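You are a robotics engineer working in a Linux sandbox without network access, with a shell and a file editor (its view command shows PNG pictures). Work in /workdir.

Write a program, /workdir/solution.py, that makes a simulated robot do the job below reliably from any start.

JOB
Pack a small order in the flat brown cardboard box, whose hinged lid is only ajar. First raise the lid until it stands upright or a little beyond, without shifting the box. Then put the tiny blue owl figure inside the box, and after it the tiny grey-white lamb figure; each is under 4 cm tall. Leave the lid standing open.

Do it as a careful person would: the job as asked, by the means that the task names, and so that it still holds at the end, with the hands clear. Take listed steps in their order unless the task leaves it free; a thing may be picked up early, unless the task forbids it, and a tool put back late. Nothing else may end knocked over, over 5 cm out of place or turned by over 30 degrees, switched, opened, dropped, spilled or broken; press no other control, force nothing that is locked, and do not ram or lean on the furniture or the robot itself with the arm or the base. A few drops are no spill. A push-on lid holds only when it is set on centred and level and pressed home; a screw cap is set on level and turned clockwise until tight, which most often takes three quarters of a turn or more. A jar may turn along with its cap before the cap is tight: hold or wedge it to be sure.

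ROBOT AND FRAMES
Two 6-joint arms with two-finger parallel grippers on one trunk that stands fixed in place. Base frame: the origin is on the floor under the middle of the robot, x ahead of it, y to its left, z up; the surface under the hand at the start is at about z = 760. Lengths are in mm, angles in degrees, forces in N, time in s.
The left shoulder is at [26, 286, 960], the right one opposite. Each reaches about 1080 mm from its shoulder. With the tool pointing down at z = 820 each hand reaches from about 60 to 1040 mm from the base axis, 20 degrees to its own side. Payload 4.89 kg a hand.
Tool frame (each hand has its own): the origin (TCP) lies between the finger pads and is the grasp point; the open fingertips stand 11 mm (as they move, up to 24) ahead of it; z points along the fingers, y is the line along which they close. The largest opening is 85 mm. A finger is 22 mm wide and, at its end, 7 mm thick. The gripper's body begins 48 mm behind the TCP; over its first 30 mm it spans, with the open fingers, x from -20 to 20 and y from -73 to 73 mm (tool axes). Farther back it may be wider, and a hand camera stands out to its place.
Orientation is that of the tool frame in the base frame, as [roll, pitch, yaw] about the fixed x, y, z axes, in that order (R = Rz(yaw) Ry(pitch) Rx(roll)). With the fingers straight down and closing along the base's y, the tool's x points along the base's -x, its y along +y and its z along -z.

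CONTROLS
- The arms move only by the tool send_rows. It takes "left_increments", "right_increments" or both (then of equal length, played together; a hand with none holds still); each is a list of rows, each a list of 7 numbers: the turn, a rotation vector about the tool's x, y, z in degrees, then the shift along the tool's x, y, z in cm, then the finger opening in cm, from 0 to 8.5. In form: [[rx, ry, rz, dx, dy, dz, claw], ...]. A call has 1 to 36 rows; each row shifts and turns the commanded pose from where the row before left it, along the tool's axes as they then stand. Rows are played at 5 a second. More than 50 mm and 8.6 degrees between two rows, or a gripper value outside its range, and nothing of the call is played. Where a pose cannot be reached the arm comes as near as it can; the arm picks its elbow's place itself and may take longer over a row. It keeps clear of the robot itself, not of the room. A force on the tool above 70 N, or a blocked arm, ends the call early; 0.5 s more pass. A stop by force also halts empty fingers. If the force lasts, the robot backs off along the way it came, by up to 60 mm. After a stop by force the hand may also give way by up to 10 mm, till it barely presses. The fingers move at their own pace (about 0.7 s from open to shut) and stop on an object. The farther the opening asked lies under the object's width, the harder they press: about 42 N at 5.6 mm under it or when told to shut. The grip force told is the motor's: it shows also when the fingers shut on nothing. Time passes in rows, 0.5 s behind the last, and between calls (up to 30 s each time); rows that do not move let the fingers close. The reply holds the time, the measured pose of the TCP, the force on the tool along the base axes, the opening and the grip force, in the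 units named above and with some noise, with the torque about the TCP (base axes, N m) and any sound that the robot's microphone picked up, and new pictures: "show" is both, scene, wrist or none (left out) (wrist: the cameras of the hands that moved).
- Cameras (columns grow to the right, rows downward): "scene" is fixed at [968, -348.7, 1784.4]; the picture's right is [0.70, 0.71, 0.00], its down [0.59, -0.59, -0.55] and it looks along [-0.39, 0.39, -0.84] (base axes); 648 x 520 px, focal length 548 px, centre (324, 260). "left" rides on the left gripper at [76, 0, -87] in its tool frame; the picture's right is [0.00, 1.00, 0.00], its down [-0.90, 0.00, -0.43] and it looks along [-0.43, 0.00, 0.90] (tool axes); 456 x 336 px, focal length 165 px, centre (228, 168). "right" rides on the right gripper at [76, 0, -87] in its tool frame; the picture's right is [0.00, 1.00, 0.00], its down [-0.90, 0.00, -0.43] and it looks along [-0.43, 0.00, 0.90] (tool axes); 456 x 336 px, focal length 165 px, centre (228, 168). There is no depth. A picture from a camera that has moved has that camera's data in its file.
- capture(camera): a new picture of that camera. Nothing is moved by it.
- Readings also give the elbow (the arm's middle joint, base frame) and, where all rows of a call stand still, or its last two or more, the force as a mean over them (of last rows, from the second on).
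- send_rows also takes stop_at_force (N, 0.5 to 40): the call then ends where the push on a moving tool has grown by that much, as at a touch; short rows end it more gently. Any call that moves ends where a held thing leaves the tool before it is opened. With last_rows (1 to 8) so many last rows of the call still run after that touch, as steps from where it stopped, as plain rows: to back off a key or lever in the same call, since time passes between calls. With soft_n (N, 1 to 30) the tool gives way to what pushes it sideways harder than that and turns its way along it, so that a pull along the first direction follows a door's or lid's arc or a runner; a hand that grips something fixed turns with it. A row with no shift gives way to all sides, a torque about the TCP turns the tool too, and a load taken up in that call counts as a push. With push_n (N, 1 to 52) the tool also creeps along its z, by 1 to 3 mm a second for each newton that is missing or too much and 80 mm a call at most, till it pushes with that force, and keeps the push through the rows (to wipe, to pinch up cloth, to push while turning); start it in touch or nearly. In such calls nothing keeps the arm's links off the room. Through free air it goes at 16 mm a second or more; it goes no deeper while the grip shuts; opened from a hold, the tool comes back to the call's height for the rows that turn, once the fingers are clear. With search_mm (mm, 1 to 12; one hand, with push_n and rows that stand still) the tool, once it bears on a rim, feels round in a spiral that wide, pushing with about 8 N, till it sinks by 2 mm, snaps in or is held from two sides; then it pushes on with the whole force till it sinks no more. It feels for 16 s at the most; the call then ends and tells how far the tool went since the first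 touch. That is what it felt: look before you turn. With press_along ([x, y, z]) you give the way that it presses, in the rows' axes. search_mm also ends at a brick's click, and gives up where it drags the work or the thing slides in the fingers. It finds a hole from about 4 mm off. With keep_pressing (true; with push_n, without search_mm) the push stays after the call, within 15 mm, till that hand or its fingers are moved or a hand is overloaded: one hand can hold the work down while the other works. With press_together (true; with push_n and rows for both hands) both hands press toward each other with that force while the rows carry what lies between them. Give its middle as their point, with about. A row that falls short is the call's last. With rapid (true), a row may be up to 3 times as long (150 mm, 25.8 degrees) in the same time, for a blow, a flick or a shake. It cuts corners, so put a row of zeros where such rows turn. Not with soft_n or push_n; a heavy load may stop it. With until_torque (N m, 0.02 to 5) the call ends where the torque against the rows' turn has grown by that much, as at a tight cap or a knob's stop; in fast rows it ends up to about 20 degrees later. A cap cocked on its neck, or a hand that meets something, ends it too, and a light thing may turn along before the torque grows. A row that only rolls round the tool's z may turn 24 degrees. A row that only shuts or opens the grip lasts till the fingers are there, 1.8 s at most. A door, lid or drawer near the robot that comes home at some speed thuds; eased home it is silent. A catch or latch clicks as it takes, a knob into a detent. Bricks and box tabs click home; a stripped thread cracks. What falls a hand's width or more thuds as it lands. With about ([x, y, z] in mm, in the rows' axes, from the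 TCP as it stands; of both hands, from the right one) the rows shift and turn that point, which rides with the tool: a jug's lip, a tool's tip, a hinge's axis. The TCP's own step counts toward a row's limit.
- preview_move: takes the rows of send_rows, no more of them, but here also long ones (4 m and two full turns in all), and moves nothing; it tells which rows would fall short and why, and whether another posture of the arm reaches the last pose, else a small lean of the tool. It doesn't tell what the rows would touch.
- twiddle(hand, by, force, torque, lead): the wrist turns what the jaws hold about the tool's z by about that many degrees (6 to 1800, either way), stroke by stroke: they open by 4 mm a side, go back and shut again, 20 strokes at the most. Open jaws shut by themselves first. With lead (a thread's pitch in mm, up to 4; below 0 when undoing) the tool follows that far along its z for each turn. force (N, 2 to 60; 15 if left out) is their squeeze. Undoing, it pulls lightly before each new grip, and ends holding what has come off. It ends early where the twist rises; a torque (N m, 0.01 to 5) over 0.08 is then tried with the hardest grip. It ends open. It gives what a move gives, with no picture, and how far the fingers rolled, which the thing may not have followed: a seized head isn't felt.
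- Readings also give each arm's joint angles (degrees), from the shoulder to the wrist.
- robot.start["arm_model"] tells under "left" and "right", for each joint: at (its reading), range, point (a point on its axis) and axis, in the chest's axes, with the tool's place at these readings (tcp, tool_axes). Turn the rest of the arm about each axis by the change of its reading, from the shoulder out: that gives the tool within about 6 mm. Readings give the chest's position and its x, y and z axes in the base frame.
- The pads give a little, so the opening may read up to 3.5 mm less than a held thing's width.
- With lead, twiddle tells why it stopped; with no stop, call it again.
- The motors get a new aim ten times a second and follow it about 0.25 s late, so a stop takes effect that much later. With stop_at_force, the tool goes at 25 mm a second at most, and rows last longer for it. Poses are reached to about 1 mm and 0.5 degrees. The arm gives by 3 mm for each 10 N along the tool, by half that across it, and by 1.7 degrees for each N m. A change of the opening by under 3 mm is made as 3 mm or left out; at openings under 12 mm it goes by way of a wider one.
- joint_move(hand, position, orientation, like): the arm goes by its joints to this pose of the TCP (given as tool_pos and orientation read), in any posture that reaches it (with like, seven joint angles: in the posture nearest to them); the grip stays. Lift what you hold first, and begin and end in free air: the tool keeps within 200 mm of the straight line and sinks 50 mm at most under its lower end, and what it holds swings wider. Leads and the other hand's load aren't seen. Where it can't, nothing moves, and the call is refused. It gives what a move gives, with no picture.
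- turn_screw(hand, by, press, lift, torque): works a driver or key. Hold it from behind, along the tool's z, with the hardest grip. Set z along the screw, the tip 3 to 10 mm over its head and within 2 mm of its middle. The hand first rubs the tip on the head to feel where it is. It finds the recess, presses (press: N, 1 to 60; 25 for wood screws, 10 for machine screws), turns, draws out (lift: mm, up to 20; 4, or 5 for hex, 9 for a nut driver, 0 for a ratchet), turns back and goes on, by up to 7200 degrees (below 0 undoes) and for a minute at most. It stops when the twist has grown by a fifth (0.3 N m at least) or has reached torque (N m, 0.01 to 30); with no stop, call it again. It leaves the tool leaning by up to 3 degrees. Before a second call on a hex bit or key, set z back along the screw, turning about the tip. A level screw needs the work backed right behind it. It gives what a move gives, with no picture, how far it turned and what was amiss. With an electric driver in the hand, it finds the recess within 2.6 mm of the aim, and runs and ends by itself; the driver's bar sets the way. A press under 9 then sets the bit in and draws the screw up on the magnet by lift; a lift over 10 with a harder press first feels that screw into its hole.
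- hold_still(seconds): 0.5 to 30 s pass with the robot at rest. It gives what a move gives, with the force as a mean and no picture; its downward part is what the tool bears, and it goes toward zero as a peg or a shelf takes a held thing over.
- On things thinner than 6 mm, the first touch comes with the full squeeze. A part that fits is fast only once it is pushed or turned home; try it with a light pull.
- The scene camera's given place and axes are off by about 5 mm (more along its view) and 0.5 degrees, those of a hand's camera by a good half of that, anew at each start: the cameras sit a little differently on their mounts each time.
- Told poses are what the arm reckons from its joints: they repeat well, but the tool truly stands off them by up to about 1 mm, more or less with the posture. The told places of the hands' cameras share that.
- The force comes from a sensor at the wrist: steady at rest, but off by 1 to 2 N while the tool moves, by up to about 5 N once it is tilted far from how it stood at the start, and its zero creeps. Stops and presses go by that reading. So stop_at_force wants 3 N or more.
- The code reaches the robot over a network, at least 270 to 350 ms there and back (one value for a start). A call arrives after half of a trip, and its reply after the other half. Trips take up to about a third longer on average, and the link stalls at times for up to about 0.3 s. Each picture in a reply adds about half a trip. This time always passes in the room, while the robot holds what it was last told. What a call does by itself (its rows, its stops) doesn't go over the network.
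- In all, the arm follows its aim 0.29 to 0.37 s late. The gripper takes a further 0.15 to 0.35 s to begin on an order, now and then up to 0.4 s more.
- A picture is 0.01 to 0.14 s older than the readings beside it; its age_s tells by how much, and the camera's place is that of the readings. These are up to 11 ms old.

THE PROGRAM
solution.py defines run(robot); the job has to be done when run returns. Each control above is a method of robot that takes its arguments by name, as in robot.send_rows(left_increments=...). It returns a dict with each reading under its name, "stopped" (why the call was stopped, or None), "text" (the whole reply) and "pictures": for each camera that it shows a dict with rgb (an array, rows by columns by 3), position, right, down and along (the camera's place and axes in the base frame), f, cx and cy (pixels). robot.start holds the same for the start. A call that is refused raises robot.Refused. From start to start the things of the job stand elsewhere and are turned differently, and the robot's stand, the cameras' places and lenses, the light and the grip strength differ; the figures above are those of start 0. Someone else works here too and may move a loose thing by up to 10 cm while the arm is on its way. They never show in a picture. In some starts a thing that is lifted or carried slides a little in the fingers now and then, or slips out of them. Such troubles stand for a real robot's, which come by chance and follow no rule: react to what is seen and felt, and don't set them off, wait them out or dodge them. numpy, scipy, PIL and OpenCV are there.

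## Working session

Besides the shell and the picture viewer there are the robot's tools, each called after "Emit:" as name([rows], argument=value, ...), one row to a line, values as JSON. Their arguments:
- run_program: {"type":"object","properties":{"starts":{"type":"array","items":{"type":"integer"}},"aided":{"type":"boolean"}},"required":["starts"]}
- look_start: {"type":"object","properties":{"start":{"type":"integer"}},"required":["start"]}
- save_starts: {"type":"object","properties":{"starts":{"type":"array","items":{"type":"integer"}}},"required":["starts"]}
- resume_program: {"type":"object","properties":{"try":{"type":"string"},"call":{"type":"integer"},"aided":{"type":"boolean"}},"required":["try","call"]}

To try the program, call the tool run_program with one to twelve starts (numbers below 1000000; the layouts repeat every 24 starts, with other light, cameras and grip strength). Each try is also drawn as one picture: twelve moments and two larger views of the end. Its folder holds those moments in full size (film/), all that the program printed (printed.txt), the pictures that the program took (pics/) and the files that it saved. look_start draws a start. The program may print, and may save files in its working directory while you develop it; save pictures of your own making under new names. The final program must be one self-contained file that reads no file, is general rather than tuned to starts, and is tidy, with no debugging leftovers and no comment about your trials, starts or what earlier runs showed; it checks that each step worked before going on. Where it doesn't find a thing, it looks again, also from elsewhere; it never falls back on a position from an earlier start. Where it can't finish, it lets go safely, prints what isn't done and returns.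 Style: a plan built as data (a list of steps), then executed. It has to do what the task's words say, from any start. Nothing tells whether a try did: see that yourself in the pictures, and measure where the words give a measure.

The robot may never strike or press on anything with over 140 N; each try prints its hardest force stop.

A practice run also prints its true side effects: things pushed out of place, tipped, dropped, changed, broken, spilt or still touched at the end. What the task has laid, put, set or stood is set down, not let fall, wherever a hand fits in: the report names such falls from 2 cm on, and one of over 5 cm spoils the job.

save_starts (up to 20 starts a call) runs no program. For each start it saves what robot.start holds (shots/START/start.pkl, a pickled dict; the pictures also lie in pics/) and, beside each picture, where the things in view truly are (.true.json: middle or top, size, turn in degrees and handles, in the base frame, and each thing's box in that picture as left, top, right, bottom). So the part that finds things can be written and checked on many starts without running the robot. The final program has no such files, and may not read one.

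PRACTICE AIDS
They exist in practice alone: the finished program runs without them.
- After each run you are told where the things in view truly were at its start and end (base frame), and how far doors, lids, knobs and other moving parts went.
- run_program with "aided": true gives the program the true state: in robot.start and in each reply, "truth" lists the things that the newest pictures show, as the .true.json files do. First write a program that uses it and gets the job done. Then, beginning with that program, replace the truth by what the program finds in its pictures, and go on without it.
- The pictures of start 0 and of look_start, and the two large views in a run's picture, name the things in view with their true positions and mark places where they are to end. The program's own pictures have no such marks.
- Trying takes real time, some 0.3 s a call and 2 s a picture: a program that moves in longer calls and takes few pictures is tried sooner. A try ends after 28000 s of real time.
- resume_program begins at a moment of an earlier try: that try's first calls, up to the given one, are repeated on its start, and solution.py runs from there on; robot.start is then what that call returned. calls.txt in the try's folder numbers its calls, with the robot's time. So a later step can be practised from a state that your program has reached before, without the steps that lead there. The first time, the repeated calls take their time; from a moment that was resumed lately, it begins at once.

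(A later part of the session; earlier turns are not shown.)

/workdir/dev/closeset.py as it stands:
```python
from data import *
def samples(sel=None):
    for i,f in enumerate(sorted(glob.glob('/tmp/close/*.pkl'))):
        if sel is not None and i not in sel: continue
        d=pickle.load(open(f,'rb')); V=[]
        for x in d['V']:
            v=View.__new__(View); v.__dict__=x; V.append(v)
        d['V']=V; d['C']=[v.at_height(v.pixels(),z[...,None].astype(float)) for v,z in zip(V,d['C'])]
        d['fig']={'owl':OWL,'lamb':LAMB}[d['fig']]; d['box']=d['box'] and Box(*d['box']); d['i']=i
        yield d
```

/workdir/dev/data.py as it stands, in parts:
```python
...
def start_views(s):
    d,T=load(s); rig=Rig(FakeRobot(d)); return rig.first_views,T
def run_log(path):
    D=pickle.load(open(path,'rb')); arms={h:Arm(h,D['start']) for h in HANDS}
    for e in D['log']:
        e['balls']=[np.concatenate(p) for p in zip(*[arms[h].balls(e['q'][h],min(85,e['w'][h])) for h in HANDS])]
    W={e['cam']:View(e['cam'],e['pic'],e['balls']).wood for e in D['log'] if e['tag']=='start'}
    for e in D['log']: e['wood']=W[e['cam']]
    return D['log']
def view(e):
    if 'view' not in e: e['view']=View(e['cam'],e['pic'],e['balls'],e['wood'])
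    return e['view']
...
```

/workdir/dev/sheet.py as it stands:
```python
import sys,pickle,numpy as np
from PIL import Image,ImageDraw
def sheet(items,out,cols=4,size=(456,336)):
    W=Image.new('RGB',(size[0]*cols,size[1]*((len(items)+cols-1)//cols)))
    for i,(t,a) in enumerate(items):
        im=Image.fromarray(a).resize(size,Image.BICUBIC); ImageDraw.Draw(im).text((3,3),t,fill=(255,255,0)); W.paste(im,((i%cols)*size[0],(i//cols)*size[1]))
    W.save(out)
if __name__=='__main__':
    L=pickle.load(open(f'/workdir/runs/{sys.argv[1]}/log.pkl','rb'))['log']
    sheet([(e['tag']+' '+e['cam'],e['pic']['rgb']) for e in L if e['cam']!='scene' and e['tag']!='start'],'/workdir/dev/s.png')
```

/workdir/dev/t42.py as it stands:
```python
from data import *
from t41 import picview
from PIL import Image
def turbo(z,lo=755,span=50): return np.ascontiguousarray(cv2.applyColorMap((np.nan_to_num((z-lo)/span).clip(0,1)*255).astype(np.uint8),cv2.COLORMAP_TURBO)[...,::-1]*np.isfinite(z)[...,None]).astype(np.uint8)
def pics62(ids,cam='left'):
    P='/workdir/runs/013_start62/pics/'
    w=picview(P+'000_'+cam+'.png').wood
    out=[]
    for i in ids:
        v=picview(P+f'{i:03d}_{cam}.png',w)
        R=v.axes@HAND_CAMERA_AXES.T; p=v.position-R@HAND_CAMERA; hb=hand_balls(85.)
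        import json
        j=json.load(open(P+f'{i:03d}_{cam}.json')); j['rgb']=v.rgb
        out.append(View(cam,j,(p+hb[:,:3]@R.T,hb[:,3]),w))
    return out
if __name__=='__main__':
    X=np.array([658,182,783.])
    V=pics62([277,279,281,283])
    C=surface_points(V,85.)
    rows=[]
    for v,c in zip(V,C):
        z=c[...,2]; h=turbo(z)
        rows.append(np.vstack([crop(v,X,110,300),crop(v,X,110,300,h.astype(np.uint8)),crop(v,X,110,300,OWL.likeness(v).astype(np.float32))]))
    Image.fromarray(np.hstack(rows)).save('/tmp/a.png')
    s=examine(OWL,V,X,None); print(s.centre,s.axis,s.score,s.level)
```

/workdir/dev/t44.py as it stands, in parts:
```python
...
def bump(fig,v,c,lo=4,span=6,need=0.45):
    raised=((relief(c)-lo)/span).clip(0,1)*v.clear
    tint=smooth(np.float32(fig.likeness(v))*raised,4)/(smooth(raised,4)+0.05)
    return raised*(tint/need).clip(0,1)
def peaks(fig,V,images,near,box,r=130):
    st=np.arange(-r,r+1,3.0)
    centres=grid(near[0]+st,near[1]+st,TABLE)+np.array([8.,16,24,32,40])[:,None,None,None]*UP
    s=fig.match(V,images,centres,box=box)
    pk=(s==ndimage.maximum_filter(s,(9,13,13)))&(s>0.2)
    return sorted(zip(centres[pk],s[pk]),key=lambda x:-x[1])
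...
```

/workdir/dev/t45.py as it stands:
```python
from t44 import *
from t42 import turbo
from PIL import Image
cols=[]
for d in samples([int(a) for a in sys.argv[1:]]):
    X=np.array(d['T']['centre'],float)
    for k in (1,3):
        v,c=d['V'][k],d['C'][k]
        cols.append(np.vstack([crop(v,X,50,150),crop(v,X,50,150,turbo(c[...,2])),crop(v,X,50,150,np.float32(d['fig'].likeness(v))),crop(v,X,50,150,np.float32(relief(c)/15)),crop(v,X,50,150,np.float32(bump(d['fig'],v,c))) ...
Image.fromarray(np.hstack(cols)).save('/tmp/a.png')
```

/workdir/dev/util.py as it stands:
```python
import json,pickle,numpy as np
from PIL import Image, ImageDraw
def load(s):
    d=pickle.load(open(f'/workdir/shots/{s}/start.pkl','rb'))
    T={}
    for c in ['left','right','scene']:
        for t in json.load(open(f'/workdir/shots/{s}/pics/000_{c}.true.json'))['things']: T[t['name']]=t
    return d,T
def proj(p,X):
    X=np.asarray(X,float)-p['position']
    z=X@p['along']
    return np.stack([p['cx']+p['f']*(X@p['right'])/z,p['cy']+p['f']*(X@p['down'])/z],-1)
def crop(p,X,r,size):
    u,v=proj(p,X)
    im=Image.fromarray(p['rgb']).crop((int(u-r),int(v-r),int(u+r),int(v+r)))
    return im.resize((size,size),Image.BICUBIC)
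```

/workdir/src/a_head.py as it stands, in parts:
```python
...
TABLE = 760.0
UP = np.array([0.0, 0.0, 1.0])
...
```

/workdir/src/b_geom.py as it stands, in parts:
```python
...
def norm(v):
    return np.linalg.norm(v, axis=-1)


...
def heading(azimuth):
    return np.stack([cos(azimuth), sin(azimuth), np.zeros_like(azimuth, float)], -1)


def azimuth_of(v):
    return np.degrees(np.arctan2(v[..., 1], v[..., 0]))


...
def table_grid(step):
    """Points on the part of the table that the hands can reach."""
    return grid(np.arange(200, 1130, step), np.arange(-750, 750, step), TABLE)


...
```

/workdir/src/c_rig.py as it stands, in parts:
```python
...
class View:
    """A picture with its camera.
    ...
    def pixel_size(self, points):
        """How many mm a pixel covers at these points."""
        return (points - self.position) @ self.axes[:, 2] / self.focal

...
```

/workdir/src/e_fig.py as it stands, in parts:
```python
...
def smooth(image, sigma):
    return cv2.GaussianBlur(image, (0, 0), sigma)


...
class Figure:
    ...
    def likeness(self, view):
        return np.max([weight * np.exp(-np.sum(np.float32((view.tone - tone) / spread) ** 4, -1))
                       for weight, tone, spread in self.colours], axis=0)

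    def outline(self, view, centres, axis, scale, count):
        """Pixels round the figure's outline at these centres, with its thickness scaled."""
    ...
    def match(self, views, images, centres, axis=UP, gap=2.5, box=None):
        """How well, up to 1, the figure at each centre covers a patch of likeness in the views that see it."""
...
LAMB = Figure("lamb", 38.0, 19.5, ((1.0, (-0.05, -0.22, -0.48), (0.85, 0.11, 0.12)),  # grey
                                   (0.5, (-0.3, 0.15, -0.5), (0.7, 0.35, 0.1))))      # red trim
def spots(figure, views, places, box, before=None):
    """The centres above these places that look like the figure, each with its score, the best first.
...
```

View /tmp/a.png

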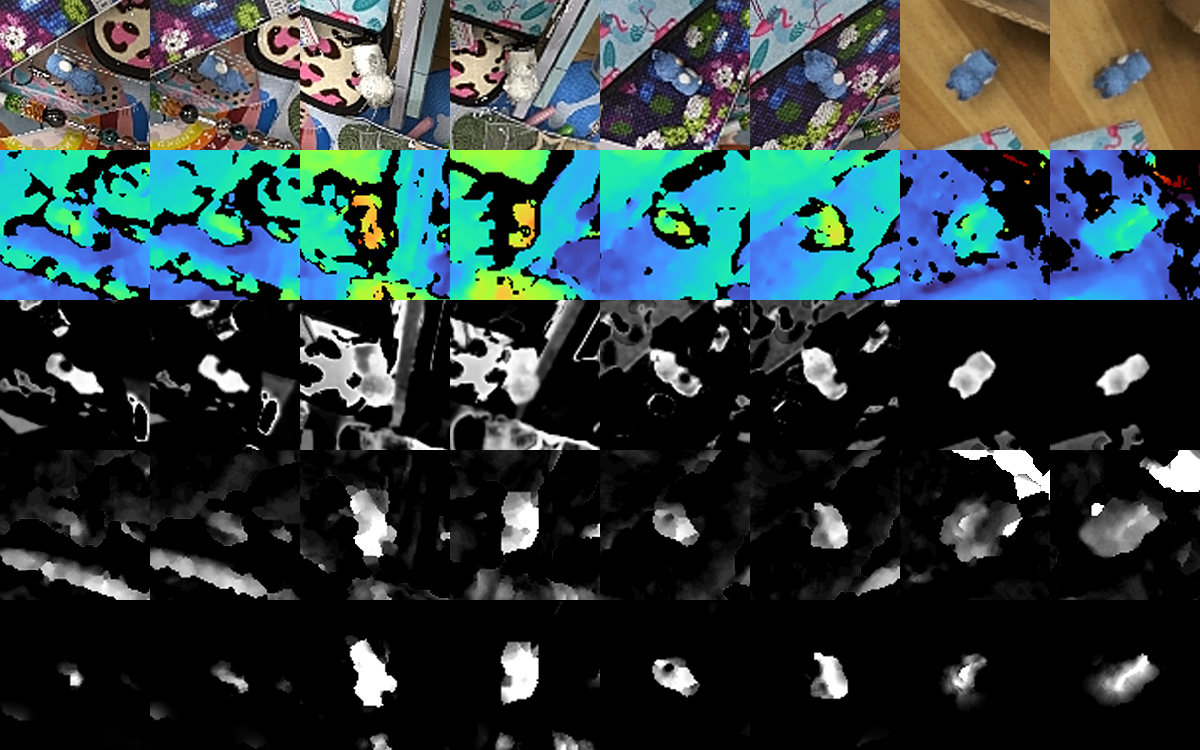

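```bash
cd /workdir/dev && cat > t46.py <<'E'
from t44 import *
def fit(figure,views,images,near,box,r=12):
    images=[smooth(im,1.5/v.pixel_size(near)) for im,v in zip(images,views)]
    axes=[UP,*heading(np.arange(0,180,15))]
    steps=np.arange(-r,r+1,3.0)
    centres=np.array(list(product(near[0]+steps,near[1]+steps,TABLE+np.arange(4.,56,3))))
    rough=centres[figure.match(views,images,centres,box=box).argmax()]
    steps=np.arange(-7.5,8.0,1.5)
    centres=rough+np.array(list(product(steps,steps,1.5*steps)))
    scores=np.array([figure.match(views,images,centres,axis,1.5,box) for axis in axes])
    best=scores.max(1).argmax()
    w=np.exp((scores[best]-scores.max())/0.02)
    return w@centres/w.sum(),axes[best],scores.max()
def ax(a): return 'U' if a[2]>0.5 else int(round(azimuth_of(a)))
if __name__=='__main__':
  R=[]
  part=int(sys.argv[1])
  for d in samples(range(part,200,2)):
    fig,V=d['fig'],d['V']; t=np.array(d['T']['centre'],float)
    B=[bump(fig,v,c,3,6) for v,c in zip(V,d['C'])]; K=[np.float32(fig.likeness(v)) for v in V]
    line=f"{d['i']} {fig.name} t{d['T']['tilt']} off {int(norm((t-d['near'])[:2]))}"
    for name,I in (('col',K),('bump',B),('avg',[(a+b)/2 for a,b in zip(K,B)])):
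        P=peaks(fig,V,I,d['near'],d['box'],110)
        fp=[c for c,s in P if norm((c-t)[:2])>=30][:2]
        f=max([fit(fig,V,I,c,d['box'])[2] for c in fp]+[0])
        if norm((t-d['near'])[:2])<125:
            c,a,s=fit(fig,V,I,t,d['box']); line+=f" | {name} {s:.2f} {np.round(c-t).astype(int).tolist()} {ax(a)} fp {f:.2f}"
        else: line+=f" | {name} fp {f:.2f}"
    print(line,flush=True)
E
export OMP_NUM_THREADS=1 OPENBLAS_NUM_THREADS=1; (python t46.py 0 > /tmp/o0 &  python t46.py 1 > /tmp/o1; wait); sort -n /tmp/o0 /tmp/o1
```

```text
0 owl t85 off 0 | col 0.30 [5, -13, -1] U fp 0.34 | bump 0.65 [0, -2, -3] 105 fp 0.00 | avg 0.33 [5, -12, -9] U fp 0.00
1 owl t0 off 3 | col 0.71 [1, 3, 3] U fp 0.36 | bump 0.78 [-2, 2, 11] U fp 0.00 | avg 0.72 [-1, 2, 9] U fp 0.15
2 lamb t0 off 8 | col 0.93 [6, -1, 8] U fp 0.18 | bump 0.66 [6, -1, 16] U fp 0.29 | avg 0.77 [6, -1, 12] U fp 0.00
3 owl t0 off 4 | col 0.80 [-1, 3, 8] U fp 0.45 | bump 0.80 [-1, 3, 12] U fp 0.00 | avg 0.79 [-1, 3, 10] U fp 0.22
4 lamb t0 off 8 | col 0.82 [0, 6, 9] U fp 0.37 | bump 0.66 [1, 5, 16] U fp 0.36 | avg 0.71 [0, 6, 12] U fp 0.26
5 owl t0 off 5 | col 0.70 [-3, 0, -1] U fp 0.30 | bump 0.80 [-4, 1, 7] U fp 0.00 | avg 0.72 [-4, 1, 4] U fp 0.18
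6 lamb t0 off 2 | col 0.87 [0, 0, 7] U fp 0.36 | bump 0.68 [1, 0, 6] 0 fp 0.38 | avg 0.76 [0, 0, 10] U fp 0.32
7 owl t0 off 2 | col 0.67 [1, -1, 6] U fp 0.31 | bump 0.73 [0, 0, 15] U fp 0.00 | avg 0.67 [0, 0, 12] U fp 0.20
8 lamb t0 off 152 | col fp 0.23 | bump fp 0.00 | avg fp 0.00
9 lamb t0 off 332 | col fp 0.21 | bump fp 0.31 | avg fp 0.17
10 lamb t0 off 433 | col fp 0.39 | bump fp 0.00 | avg fp 0.00
11 lamb t0 off 197 | col fp 0.34 | bump fp 0.44 | avg fp 0.25
12 lamb t0 off 5 | col 0.93 [1, 0, 6] U fp 0.30 | bump 0.73 [-3, 1, 17] U fp 0.29 | avg 0.78 [-1, 0, 11] U fp 0.28
13 owl t0 off 1 | col 0.65 [2, 0, 0] U fp 0.44 | bump 0.73 [0, 0, 9] U fp 0.22 | avg 0.66 [1, 0, 6] U fp 0.26
14 lamb t0 off 8 | col 0.86 [-2, 4, 2] U fp 0.27 | bump 0.71 [-3, 4, 8] U fp 0.34 | avg 0.77 [-2, 4, 5] U fp 0.23
15 owl t0 off 2 | col 0.70 [-1, 2, 0] U fp 0.30 | bump 0.82 [-3, 2, 8] U fp 0.00 | avg 0.74 [-2, 2, 5] U fp 0.12
16 lamb t0 off 2 | col 0.89 [-3, -3, 2] U fp 0.35 | bump 0.64 [-5, -5, 11] U fp 0.37 | avg 0.73 [-4, -4, 6] U fp 0.30
17 owl t0 off 1 | col 0.70 [-2, 1, 3] U fp 0.39 | bump 0.73 [-2, 0, 8] U fp 0.27 | avg 0.70 [-2, 0, 6] U fp 0.19
18 lamb t0 off 3 | col 0.85 [1, 0, 8] U fp 0.25 | bump 0.76 [1, 0, 12] U fp 0.24 | avg 0.79 [1, 0, 10] U fp 0.22
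19 owl t0 off 1 | col 0.77 [2, 1, 2] U fp 0.44 | bump 0.79 [0, 0, 8] U fp 0.00 | avg 0.77 [1, 0, 6] U fp 0.22
20 lamb t0 off 7 | col 0.84 [1, 2, 4] U fp 0.29 | bump 0.70 [0, 2, 10] U fp 0.28 | avg 0.75 [0, 2, 7] U fp 0.22
21 owl t0 off 2 | col 0.74 [-1, -2, 2] U fp 0.35 | bump 0.81 [-1, -3, 7] U fp 0.27 | avg 0.75 [-1, -3, 6] U fp 0.17
22 lamb t0 off 1 | col 0.94 [-1, 0, 4] U fp 0.23 | bump 0.65 [-1, 0, 11] U fp 0.43 | avg 0.79 [0, 0, 7] U fp 0.26
23 owl t0 off 3 | col 0.70 [1, -1, 1] U fp 0.31 | bump 0.78 [-1, -1, 9] U fp 0.00 | avg 0.71 [-1, -1, 6] U fp 0.00
24 lamb t0 off 7 | col 0.93 [-1, 3, 7] U fp 0.32 | bump 0.62 [-1, 3, 14] U fp 0.38 | avg 0.74 [-1, 3, 11] U fp 0.27
25 owl t0 off 2 | col 0.69 [-1, -1, 2] U fp 0.36 | bump 0.76 [-4, -1, 11] U fp 0.00 | avg 0.70 [-2, -1, 7] U fp 0.18
26 lamb t0 off 11 | col 0.81 [1, -2, 6] U fp 0.32 | bump 0.73 [0, -3, 13] U fp 0.31 | avg 0.75 [0, -3, 10] U fp 0.29
27 owl t0 off 1 | col 0.73 [2, -1, 1] U fp 0.32 | bump 0.81 [-1, -1, 8] U fp 0.00 | avg 0.74 [1, -1, 5] U fp 0.19
28 lamb t0 off 4 | col 0.92 [-1, 1, 3] U fp 0.29 | bump 0.73 [-2, 1, 9] U fp 0.35 | avg 0.80 [-1, 1, 7] U fp 0.26
29 owl t0 off 2 | col 0.68 [-1, 0, 1] U fp 0.37 | bump 0.76 [-3, 0, 9] U fp 0.17 | avg 0.69 [-2, 0, 6] U fp 0.20
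30 lamb t0 off 7 | col 0.86 [3, -4, 1] U fp 0.35 | bump 0.67 [2, -3, 8] U fp 0.31 | avg 0.74 [3, -4, 4] U fp 0.29
31 lamb t87 off 2 | col 0.53 [1, -3, 2] 165 fp 0.00 | bump 0.52 [-9, -1, 11] U fp 0.00 | avg 0.52 [-1, -3, 5] 165 fp 0.00
32 owl t0 off 2 | col 0.67 [-2, -3, 1] U fp 0.29 | bump 0.75 [-3, -2, 8] U fp 0.00 | avg 0.68 [-2, -2, 5] U fp 0.15
33 lamb t0 off 402 | col fp 0.22 | bump fp 0.28 | avg fp 0.18
34 lamb t0 off 475 | col fp 0.59 | bump fp 0.36 | avg fp 0.30
35 lamb t0 off 324 | col fp 0.26 | bump fp 0.52 | avg fp 0.26
36 lamb t0 off 1 | col 0.89 [-1, 1, 4] U fp 0.34 | bump 0.66 [-2, 1, 9] U fp 0.43 | avg 0.77 [-1, 1, 6] U fp 0.30
37 owl t0 off 5 | col 0.77 [-4, -2, 0] U fp 0.34 | bump 0.80 [-4, -2, 7] U fp 0.00 | avg 0.76 [-4, -2, 5] U fp 0.18
38 lamb t0 off 3 | col 0.88 [0, 3, 4] U fp 0.36 | bump 0.78 [0, 3, 10] U fp 0.31 | avg 0.80 [0, 3, 7] U fp 0.22
39 owl t0 off 5 | col 0.67 [5, -4, -3] U fp 0.37 | bump 0.72 [2, -3, 7] U fp 0.00 | avg 0.67 [3, -3, 3] U fp 0.00
40 lamb t0 off 3 | col 0.90 [0, 1, 4] U fp 0.25 | bump 0.67 [0, 1, 10] U fp 0.33 | avg 0.76 [0, 1, 7] U fp 0.23
41 owl t0 off 3 | col 0.69 [3, -5, -1] U fp 0.27 | bump 0.78 [1, -5, 7] U fp 0.00 | avg 0.71 [2, -5, 4] U fp 0.18
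42 lamb t0 off 6 | col 0.90 [2, -3, 8] U fp 0.32 | bump 0.66 [0, -4, 15] U fp 0.43 | avg 0.77 [1, -3, 11] U fp 0.28
43 owl t0 off 8 | col 0.75 [-1, -5, -2] U fp 0.41 | bump 0.75 [-1, -5, 4] U fp 0.25 | avg 0.72 [-1, -5, 3] U fp 0.21
44 lamb t0 off 9 | col 0.91 [-4, -3, 5] U fp 0.23 | bump 0.68 [-1, 0, 7] 135 fp 0.00 | avg 0.71 [-5, -3, 9] U fp 0.00
45 owl t0 off 2 | col 0.66 [1, -3, -2] U fp 0.36 | bump 0.75 [-2, -3, 7] U fp 0.00 | avg 0.68 [0, -3, 3] U fp 0.00
46 lamb t0 off 3 | col 0.74 [-1, 1, 4] U fp 0.22 | bump 0.63 [-2, 1, 12] U fp 0.42 | avg 0.69 [-1, 1, 8] U fp 0.30
47 owl t0 off 5 | col 0.76 [-3, -3, 2] U fp 0.30 | bump 0.78 [-3, -4, 8] U fp 0.23 | avg 0.74 [-3, -4, 7] U fp 0.20
48 lamb t0 off 2 | col 0.92 [-1, 0, 7] U fp 0.33 | bump 0.66 [-1, -1, 13] U fp 0.34 | avg 0.77 [-1, -1, 10] U fp 0.25
49 owl t0 off 3 | col 0.69 [4, 0, 4] U fp 0.39 | bump 0.75 [4, 0, 11] U fp 0.00 | avg 0.69 [4, 0, 9] U fp 0.21
50 lamb t0 off 5 | col 0.79 [1, 2, 9] U fp 0.16 | bump 0.66 [1, 1, 14] U fp 0.00 | avg 0.73 [1, 2, 11] U fp 0.00
51 owl t0 off 5 | col 0.74 [2, -2, -3] U fp 0.30 | bump 0.83 [1, -2, 3] U fp 0.00 | avg 0.76 [1, -2, 1] U fp 0.17
52 owl t82 off 2 | col 0.78 [0, -1, 0] 60 fp 0.35 | bump 0.28 [-1, 1, 8] U fp 0.00 | avg 0.51 [0, -1, 0] 60 fp 0.20
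53 lamb t0 off 8 | col 0.87 [-2, -2, 5] U fp 0.16 | bump 0.59 [1, -2, 8] 75 fp 0.30 | avg 0.70 [-2, -3, 9] U fp 0.30
54 lamb t83 off 101 | col 0.50 [-1, -1, 5] 15 fp 0.44 | bump 0.62 [-7, -4, 2] U fp 0.37 | avg 0.46 [-2, -2, 2] 15 fp 0.28
55 lamb t83 off 114 | col 0.43 [0, 0, 1] 0 fp 0.56 | bump 0.70 [-5, 0, 2] 30 fp 0.37 | avg 0.53 [-3, -1, 0] 30 fp 0.30
56 lamb t83 off 114 | col 0.36 [0, 1, 5] 15 fp 0.58 | bump 0.41 [-7, 12, 20] 165 fp 0.37 | avg 0.31 [-1, 0, 2] 15 fp 0.32
57 lamb t83 off 319 | col fp 0.28 | bump fp 0.42 | avg fp 0.25
58 lamb t83 off 329 | col fp 0.28 | bump fp 0.34 | avg fp 0.26
59 lamb t83 off 25 | col 0.44 [2, 1, -3] 15 fp 0.36 | bump 0.71 [0, -4, -1] 15 fp 0.39 | avg 0.57 [0, -3, 0] 15 fp 0.32
60 lamb t83 off 401 | col fp 0.22 | bump fp 0.00 | avg fp 0.00
61 lamb t83 off 340 | col fp 0.24 | bump fp 0.49 | avg fp 0.34
62 lamb t83 off 149 | col fp 0.27 | bump fp 0.34 | avg fp 0.16
63 lamb t83 off 138 | col fp 0.54 | bump fp 0.47 | avg fp 0.29
64 lamb t83 off 694 | col fp 0.34 | bump fp 0.24 | avg fp 0.00
65 lamb t83 off 249 | col fp 0.15 | bump fp 0.00 | avg fp 0.00
66 lamb t83 off 158 | col fp 0.28 | bump fp 0.39 | avg fp 0.21
67 lamb t83 off 205 | col fp 0.14 | bump fp 0.00 | avg fp 0.00
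68 lamb t83 off 120 | col 0.37 [-2, -5, 8] 0 fp 0.35 | bump 0.87 [0, -4, 4] 0 fp 0.00 | avg 0.63 [2, -1, 0] 0 fp 0.24
69 lamb t83 off 305 | col fp 0.21 | bump fp 0.37 | avg fp 0.37
70 lamb t83 off 678 | col fp 0.33 | bump fp 0.26 | avg fp 0.00
71 lamb t83 off 56 | col 0.47 [-1, 0, -1] 15 fp 0.37 | bump 0.68 [-4, -2, 4] 30 fp 0.39 | avg 0.56 [-3, -1, 3] 15 fp 0.25
72 owl t0 off 4 | col 0.83 [-3, 4, 8] U fp 0.20 | bump 0.84 [-3, 4, 11] U fp 0.00 | avg 0.83 [-3, 4, 10] U fp 0.14
73 owl t92 off 16 | col 0.48 [-1, 1, 1] 0 fp 0.21 | bump 0.74 [-1, 1, 6] 0 fp 0.00 | avg 0.61 [-1, 1, 3] 0 fp 0.00
74 owl t92 off 141 | col fp 0.25 | bump fp 0.00 | avg fp 0.00
75 owl t92 off 59 | col 0.53 [-1, 3, 1] 0 fp 0.37 | bump 0.77 [1, 1, 2] 0 fp 0.00 | avg 0.65 [0, 2, 1] 0 fp 0.19
76 owl t92 off 118 | col 0.41 [-1, 5, 7] 0 fp 0.28 | bump 0.34 [-8, 4, 5] U fp 0.00 | avg 0.37 [-8, 5, 10] U fp 0.17
77 lamb t0 off 5 | col 0.82 [1, 3, 10] U fp 0.40 | bump 0.67 [2, 4, 13] U fp 0.40 | avg 0.74 [1, 3, 11] U fp 0.26
78 lamb t87 off 5 | col 0.52 [0, 2, 3] 105 fp 0.00 | bump 0.44 [0, 1, 7] 105 fp 0.00 | avg 0.48 [0, 2, 5] 105 fp 0.00
79 owl t0 off 2 | col 0.71 [-3, 1, 4] U fp 0.34 | bump 0.79 [-5, 1, 12] U fp 0.00 | avg 0.72 [-4, 1, 9] U fp 0.19
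80 owl t88 off 3 | col 0.82 [1, -1, 1] 15 fp 0.00 | bump 0.52 [0, -4, 12] 0 fp 0.00 | avg 0.64 [0, -2, 5] 0 fp 0.00
81 owl t88 off 5 | col 0.83 [3, -1, 1] 0 fp 0.00 | bump 0.60 [2, -1, 7] 0 fp 0.00 | avg 0.70 [3, -1, 3] 0 fp 0.00
82 lamb t0 off 2 | col 0.86 [2, -1, 7] U fp 0.33 | bump 0.66 [0, -1, 13] U fp 0.51 | avg 0.74 [1, -1, 10] U fp 0.29
```

```bash
cd /workdir/dev && python t45.py 31 78 6 0
```

```text
(no output)
```

View /tmp/a.png

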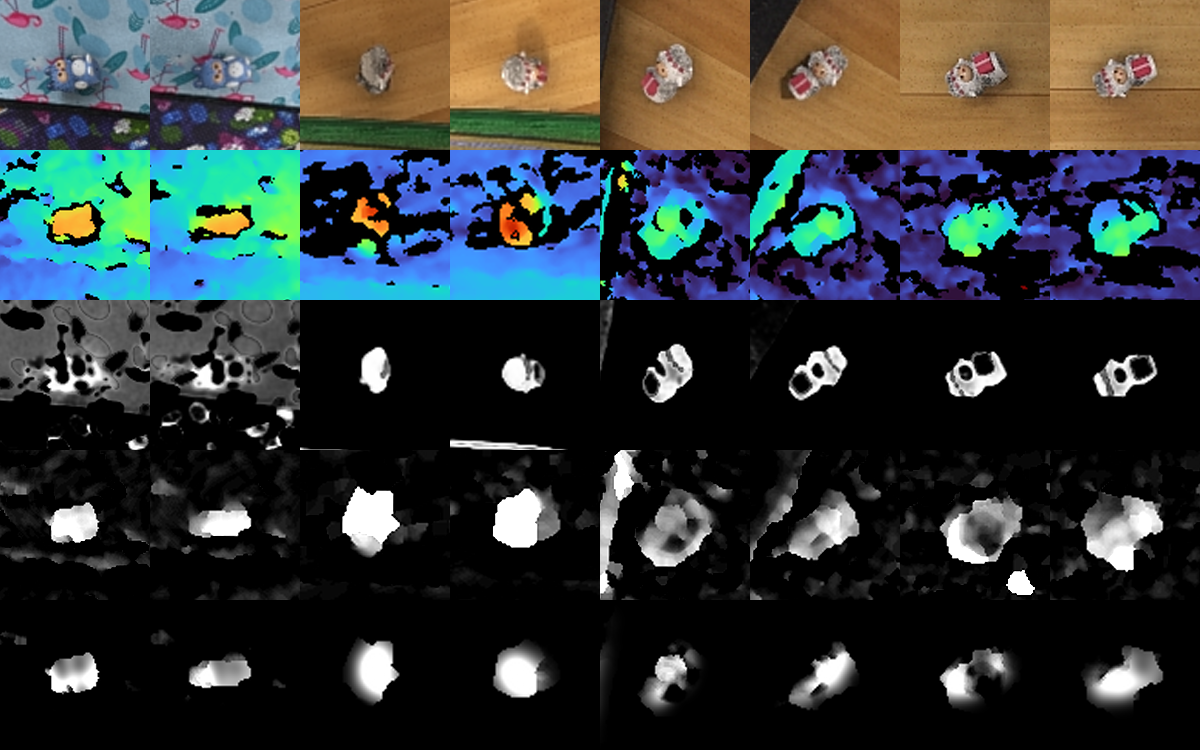

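```bash
cd /workdir/dev && cat > t47.py <<'E'
from t46 import *
for d in samples([31,78,0,73]):
    fig,V=d['fig'],d['V']; t=np.array(d['T']['centre'],float)
    K=[np.float32(fig.likeness(v)) for v in V]
    I=K if d['i'] else [bump(fig,v,c,3,6) for v,c in zip(V,d['C'])]
    c,a,s=fit(fig,V,I,t,None)
    T=[]
    for v,k in zip(V,K):
        m=np.zeros(k.shape,np.uint8); cv2.fillConvexPoly(m,np.int32(fig.outline(v,c,a,0.85,24).round()),1)
        T.append(v.tone[(m>0)&(k<0.3)])
    T=np.concatenate(T).astype(np.float32)
    _,lab,cen=cv2.kmeans(T*np.float32([0.3,1,1]),5,None,(3,50,1e-3),5,cv2.KMEANS_PP_CENTERS)
    print(d['i'],fig.name,len(T))
    for j in range(5):
        x=T[lab[:,0]==j]; print('   ',len(x),x.mean(0).round(2),x.std(0).round(2))
E
python t47.py
```

```text
0 owl 704
    125 [ 0.04 -0.09 -0.42] [0.15 0.03 0.04]
    141 [ 0.26 -0.31 -0.59] [0.09 0.02 0.02]
    112 [-0.01 -0.18 -0.55] [0.09 0.04 0.04]
    102 [-0.07 -0.29 -0.66] [0.08 0.07 0.04]
    224 [ 0.43 -0.27 -0.53] [0.06 0.01 0.02]
31 lamb 391
    77 [-0.12  0.19 -0.63] [0.11 0.06 0.02]
    154 [ 0.07 -0.08 -0.33] [0.17 0.03 0.04]
    60 [-0.55  0.58 -0.73] [0.06 0.06 0.03]
    46 [ 0.15 -0.05 -0.57] [0.1  0.05 0.01]
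    54 [-0.36  0.38 -0.67] [0.09 0.05 0.02]
73 owl 207
    110 [ 0.7  -0.31 -0.58] [0.09 0.03 0.03]
    24 [ 0.51 -0.54 -0.81] [0.02 0.01 0.01]
    16 [-0.6  -0.23 -0.77] [0.26 0.12 0.08]
    50 [ 0.2  -0.28 -0.62] [0.16 0.04 0.04]
    7 [-0.87 -0.51 -1.12] [0.26 0.12 0.06]
78 lamb 631
    92 [-0.29  0.4  -0.69] [0.15 0.06 0.03]
    213 [ 0.19 -0.08 -0.34] [0.21 0.03 0.06]
    117 [-0.46  0.61 -0.76] [0.1  0.05 0.02]
    100 [ 0.23 -0.05 -0.57] [0.1  0.05 0.02]
    109 [ 0.01  0.19 -0.64] [0.18 0.06 0.02]
```

```bash
cd /workdir && cp -r src dev/src_v9 && cat dev/t23.py && cd dev && python t23.py | tail -8
```

```text
from data import *
def starts():
    for s in range(24):
        V,T=start_views(s); yield s,V['scene'],T
    for p in sorted(glob.glob('/workdir/runs/00[4-9]_*/log.pkl')+glob.glob('/workdir/runs/01*/log.pkl')):
        L=run_log(p); e=[e for e in L if e['tag']=='start' and e['cam']=='scene'][0]; T={}
        for x in L:
            for k,t in x['T'].items(): T.setdefault(k,t)
        yield p.split('/')[-2][-2:],view(e),T
for F in (OWL,LAMB):
    out=[]
    for s,v,T in starts():
        t=T.get(F.name+' figure')
        if not t: out.append(f'{s}:none'); continue
        S=spots(F,[v],table_grid(4.0),None); c=np.array(t['centre'])
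        r=[i for i,(x,_) in enumerate(S) if norm((x-c)[:2])<40]
        f=[sc for x,sc in S if norm((x-c)[:2])>=40]
        out.append(f'{s}:'+(f'{r[0]}({S[r[0]][1]-f[0]:+.2f})' if r else 'MISS'))
    print(F.name,*out)Traceback (most recent call last):
  File "/workdir/dev/t23.py", line 12, in <module>
    for s,v,T in starts():
                 ~~~~~~^^
  File "/workdir/dev/t23.py", line 6, in starts
    L=run_log(p); e=[e for e in L if e['tag']=='start' and e['cam']=='scene'][0]; T={}
  File "/workdir/dev/data.py", line 13, in run_log
    D=pickle.load(open(path,'rb')); arms={h:Arm(h,D['start']) for h in HANDS}
EOFError: Ran out of input
```

```bash
cd /workdir && rm runs/013_start62/log.pkl && cd dev && cat > t48.py <<'E'
# cache of start scene views with truth
from data import *
if not os.path.exists('/tmp/scenes.pkl'):
    out=[]
    for s in range(24):
        V,T=start_views(s); out.append((s,V['scene'].__dict__,T))
    for p in sorted(glob.glob('/workdir/runs/00[4-9]_*/log.pkl')+glob.glob('/workdir/runs/01*/log.pkl')):
        L=run_log(p); e=[e for e in L if e['tag']=='start' and e['cam']=='scene'][0]; T={}
        for x in L:
            for k,t in x['T'].items(): T.setdefault(k,t)
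        out.append((p.split('/')[-2][-2:],view(e).__dict__,T))
    pickle.dump(out,open('/tmp/scenes.pkl','wb'))
S=pickle.load(open('/tmp/scenes.pkl','rb'))
L2=replace(LAMB,colours=LAMB.colours+((0.5,(-0.3,0.38,-0.69),(0.7,0.33,0.11)),))
for F in (LAMB,L2):
    out=[]; m=[]
    for s,x,T in S:
        v=View.__new__(View); v.__dict__=x
        t=T.get(F.name+' figure')
        if not t: out.append(f'{s}:none'); continue
        P=spots(F,[v],table_grid(4.0),None); c=np.array(t['centre'])
        r=[i for i,(x,_) in enumerate(P) if norm((x-c)[:2])<40]
        f=[sc for x,sc in P if norm((x-c)[:2])>=40]
        if r: m.append(P[r[0]][1]-f[0])
        if not r or m[-1]<0.2: out.append(f'{s}:'+(f'{r[0]}({P[r[0]][1]-f[0]:+.2f})' if r else 'MISS'))
    print(F.name,len(m),np.mean(m).round(3),*out)
E
python t48.py
```

```text
lamb 65 0.325 2:0(+0.09) 9:0(+0.13) 12:0(+0.14) 13:0(+0.10) 23:0(+0.19) 27:0(+0.06) 29:0(+0.04) 31:0(+0.16) 32:0(+0.04) 31:0(+0.16) 31:0(+0.16) 13:0(+0.10) t9:0(+0.13) 39:0(+0.10) 42:0(+0.07) 50:MISS 51:0(+0.15) 57:0(+0.05) 61:0(+0.01)
lamb 65 0.325 2:0(+0.09) 9:0(+0.13) 11:0(+0.19) 12:0(+0.15) 13:0(+0.10) 23:0(+0.19) 27:0(+0.06) 29:0(+0.04) 31:0(+0.16) 32:0(+0.04) 31:0(+0.16) 31:0(+0.16) 13:0(+0.10) t9:0(+0.13) 39:0(+0.10) 42:0(+0.07) 50:MISS 51:0(+0.15) 57:0(+0.05) 61:0(+0.01)
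```

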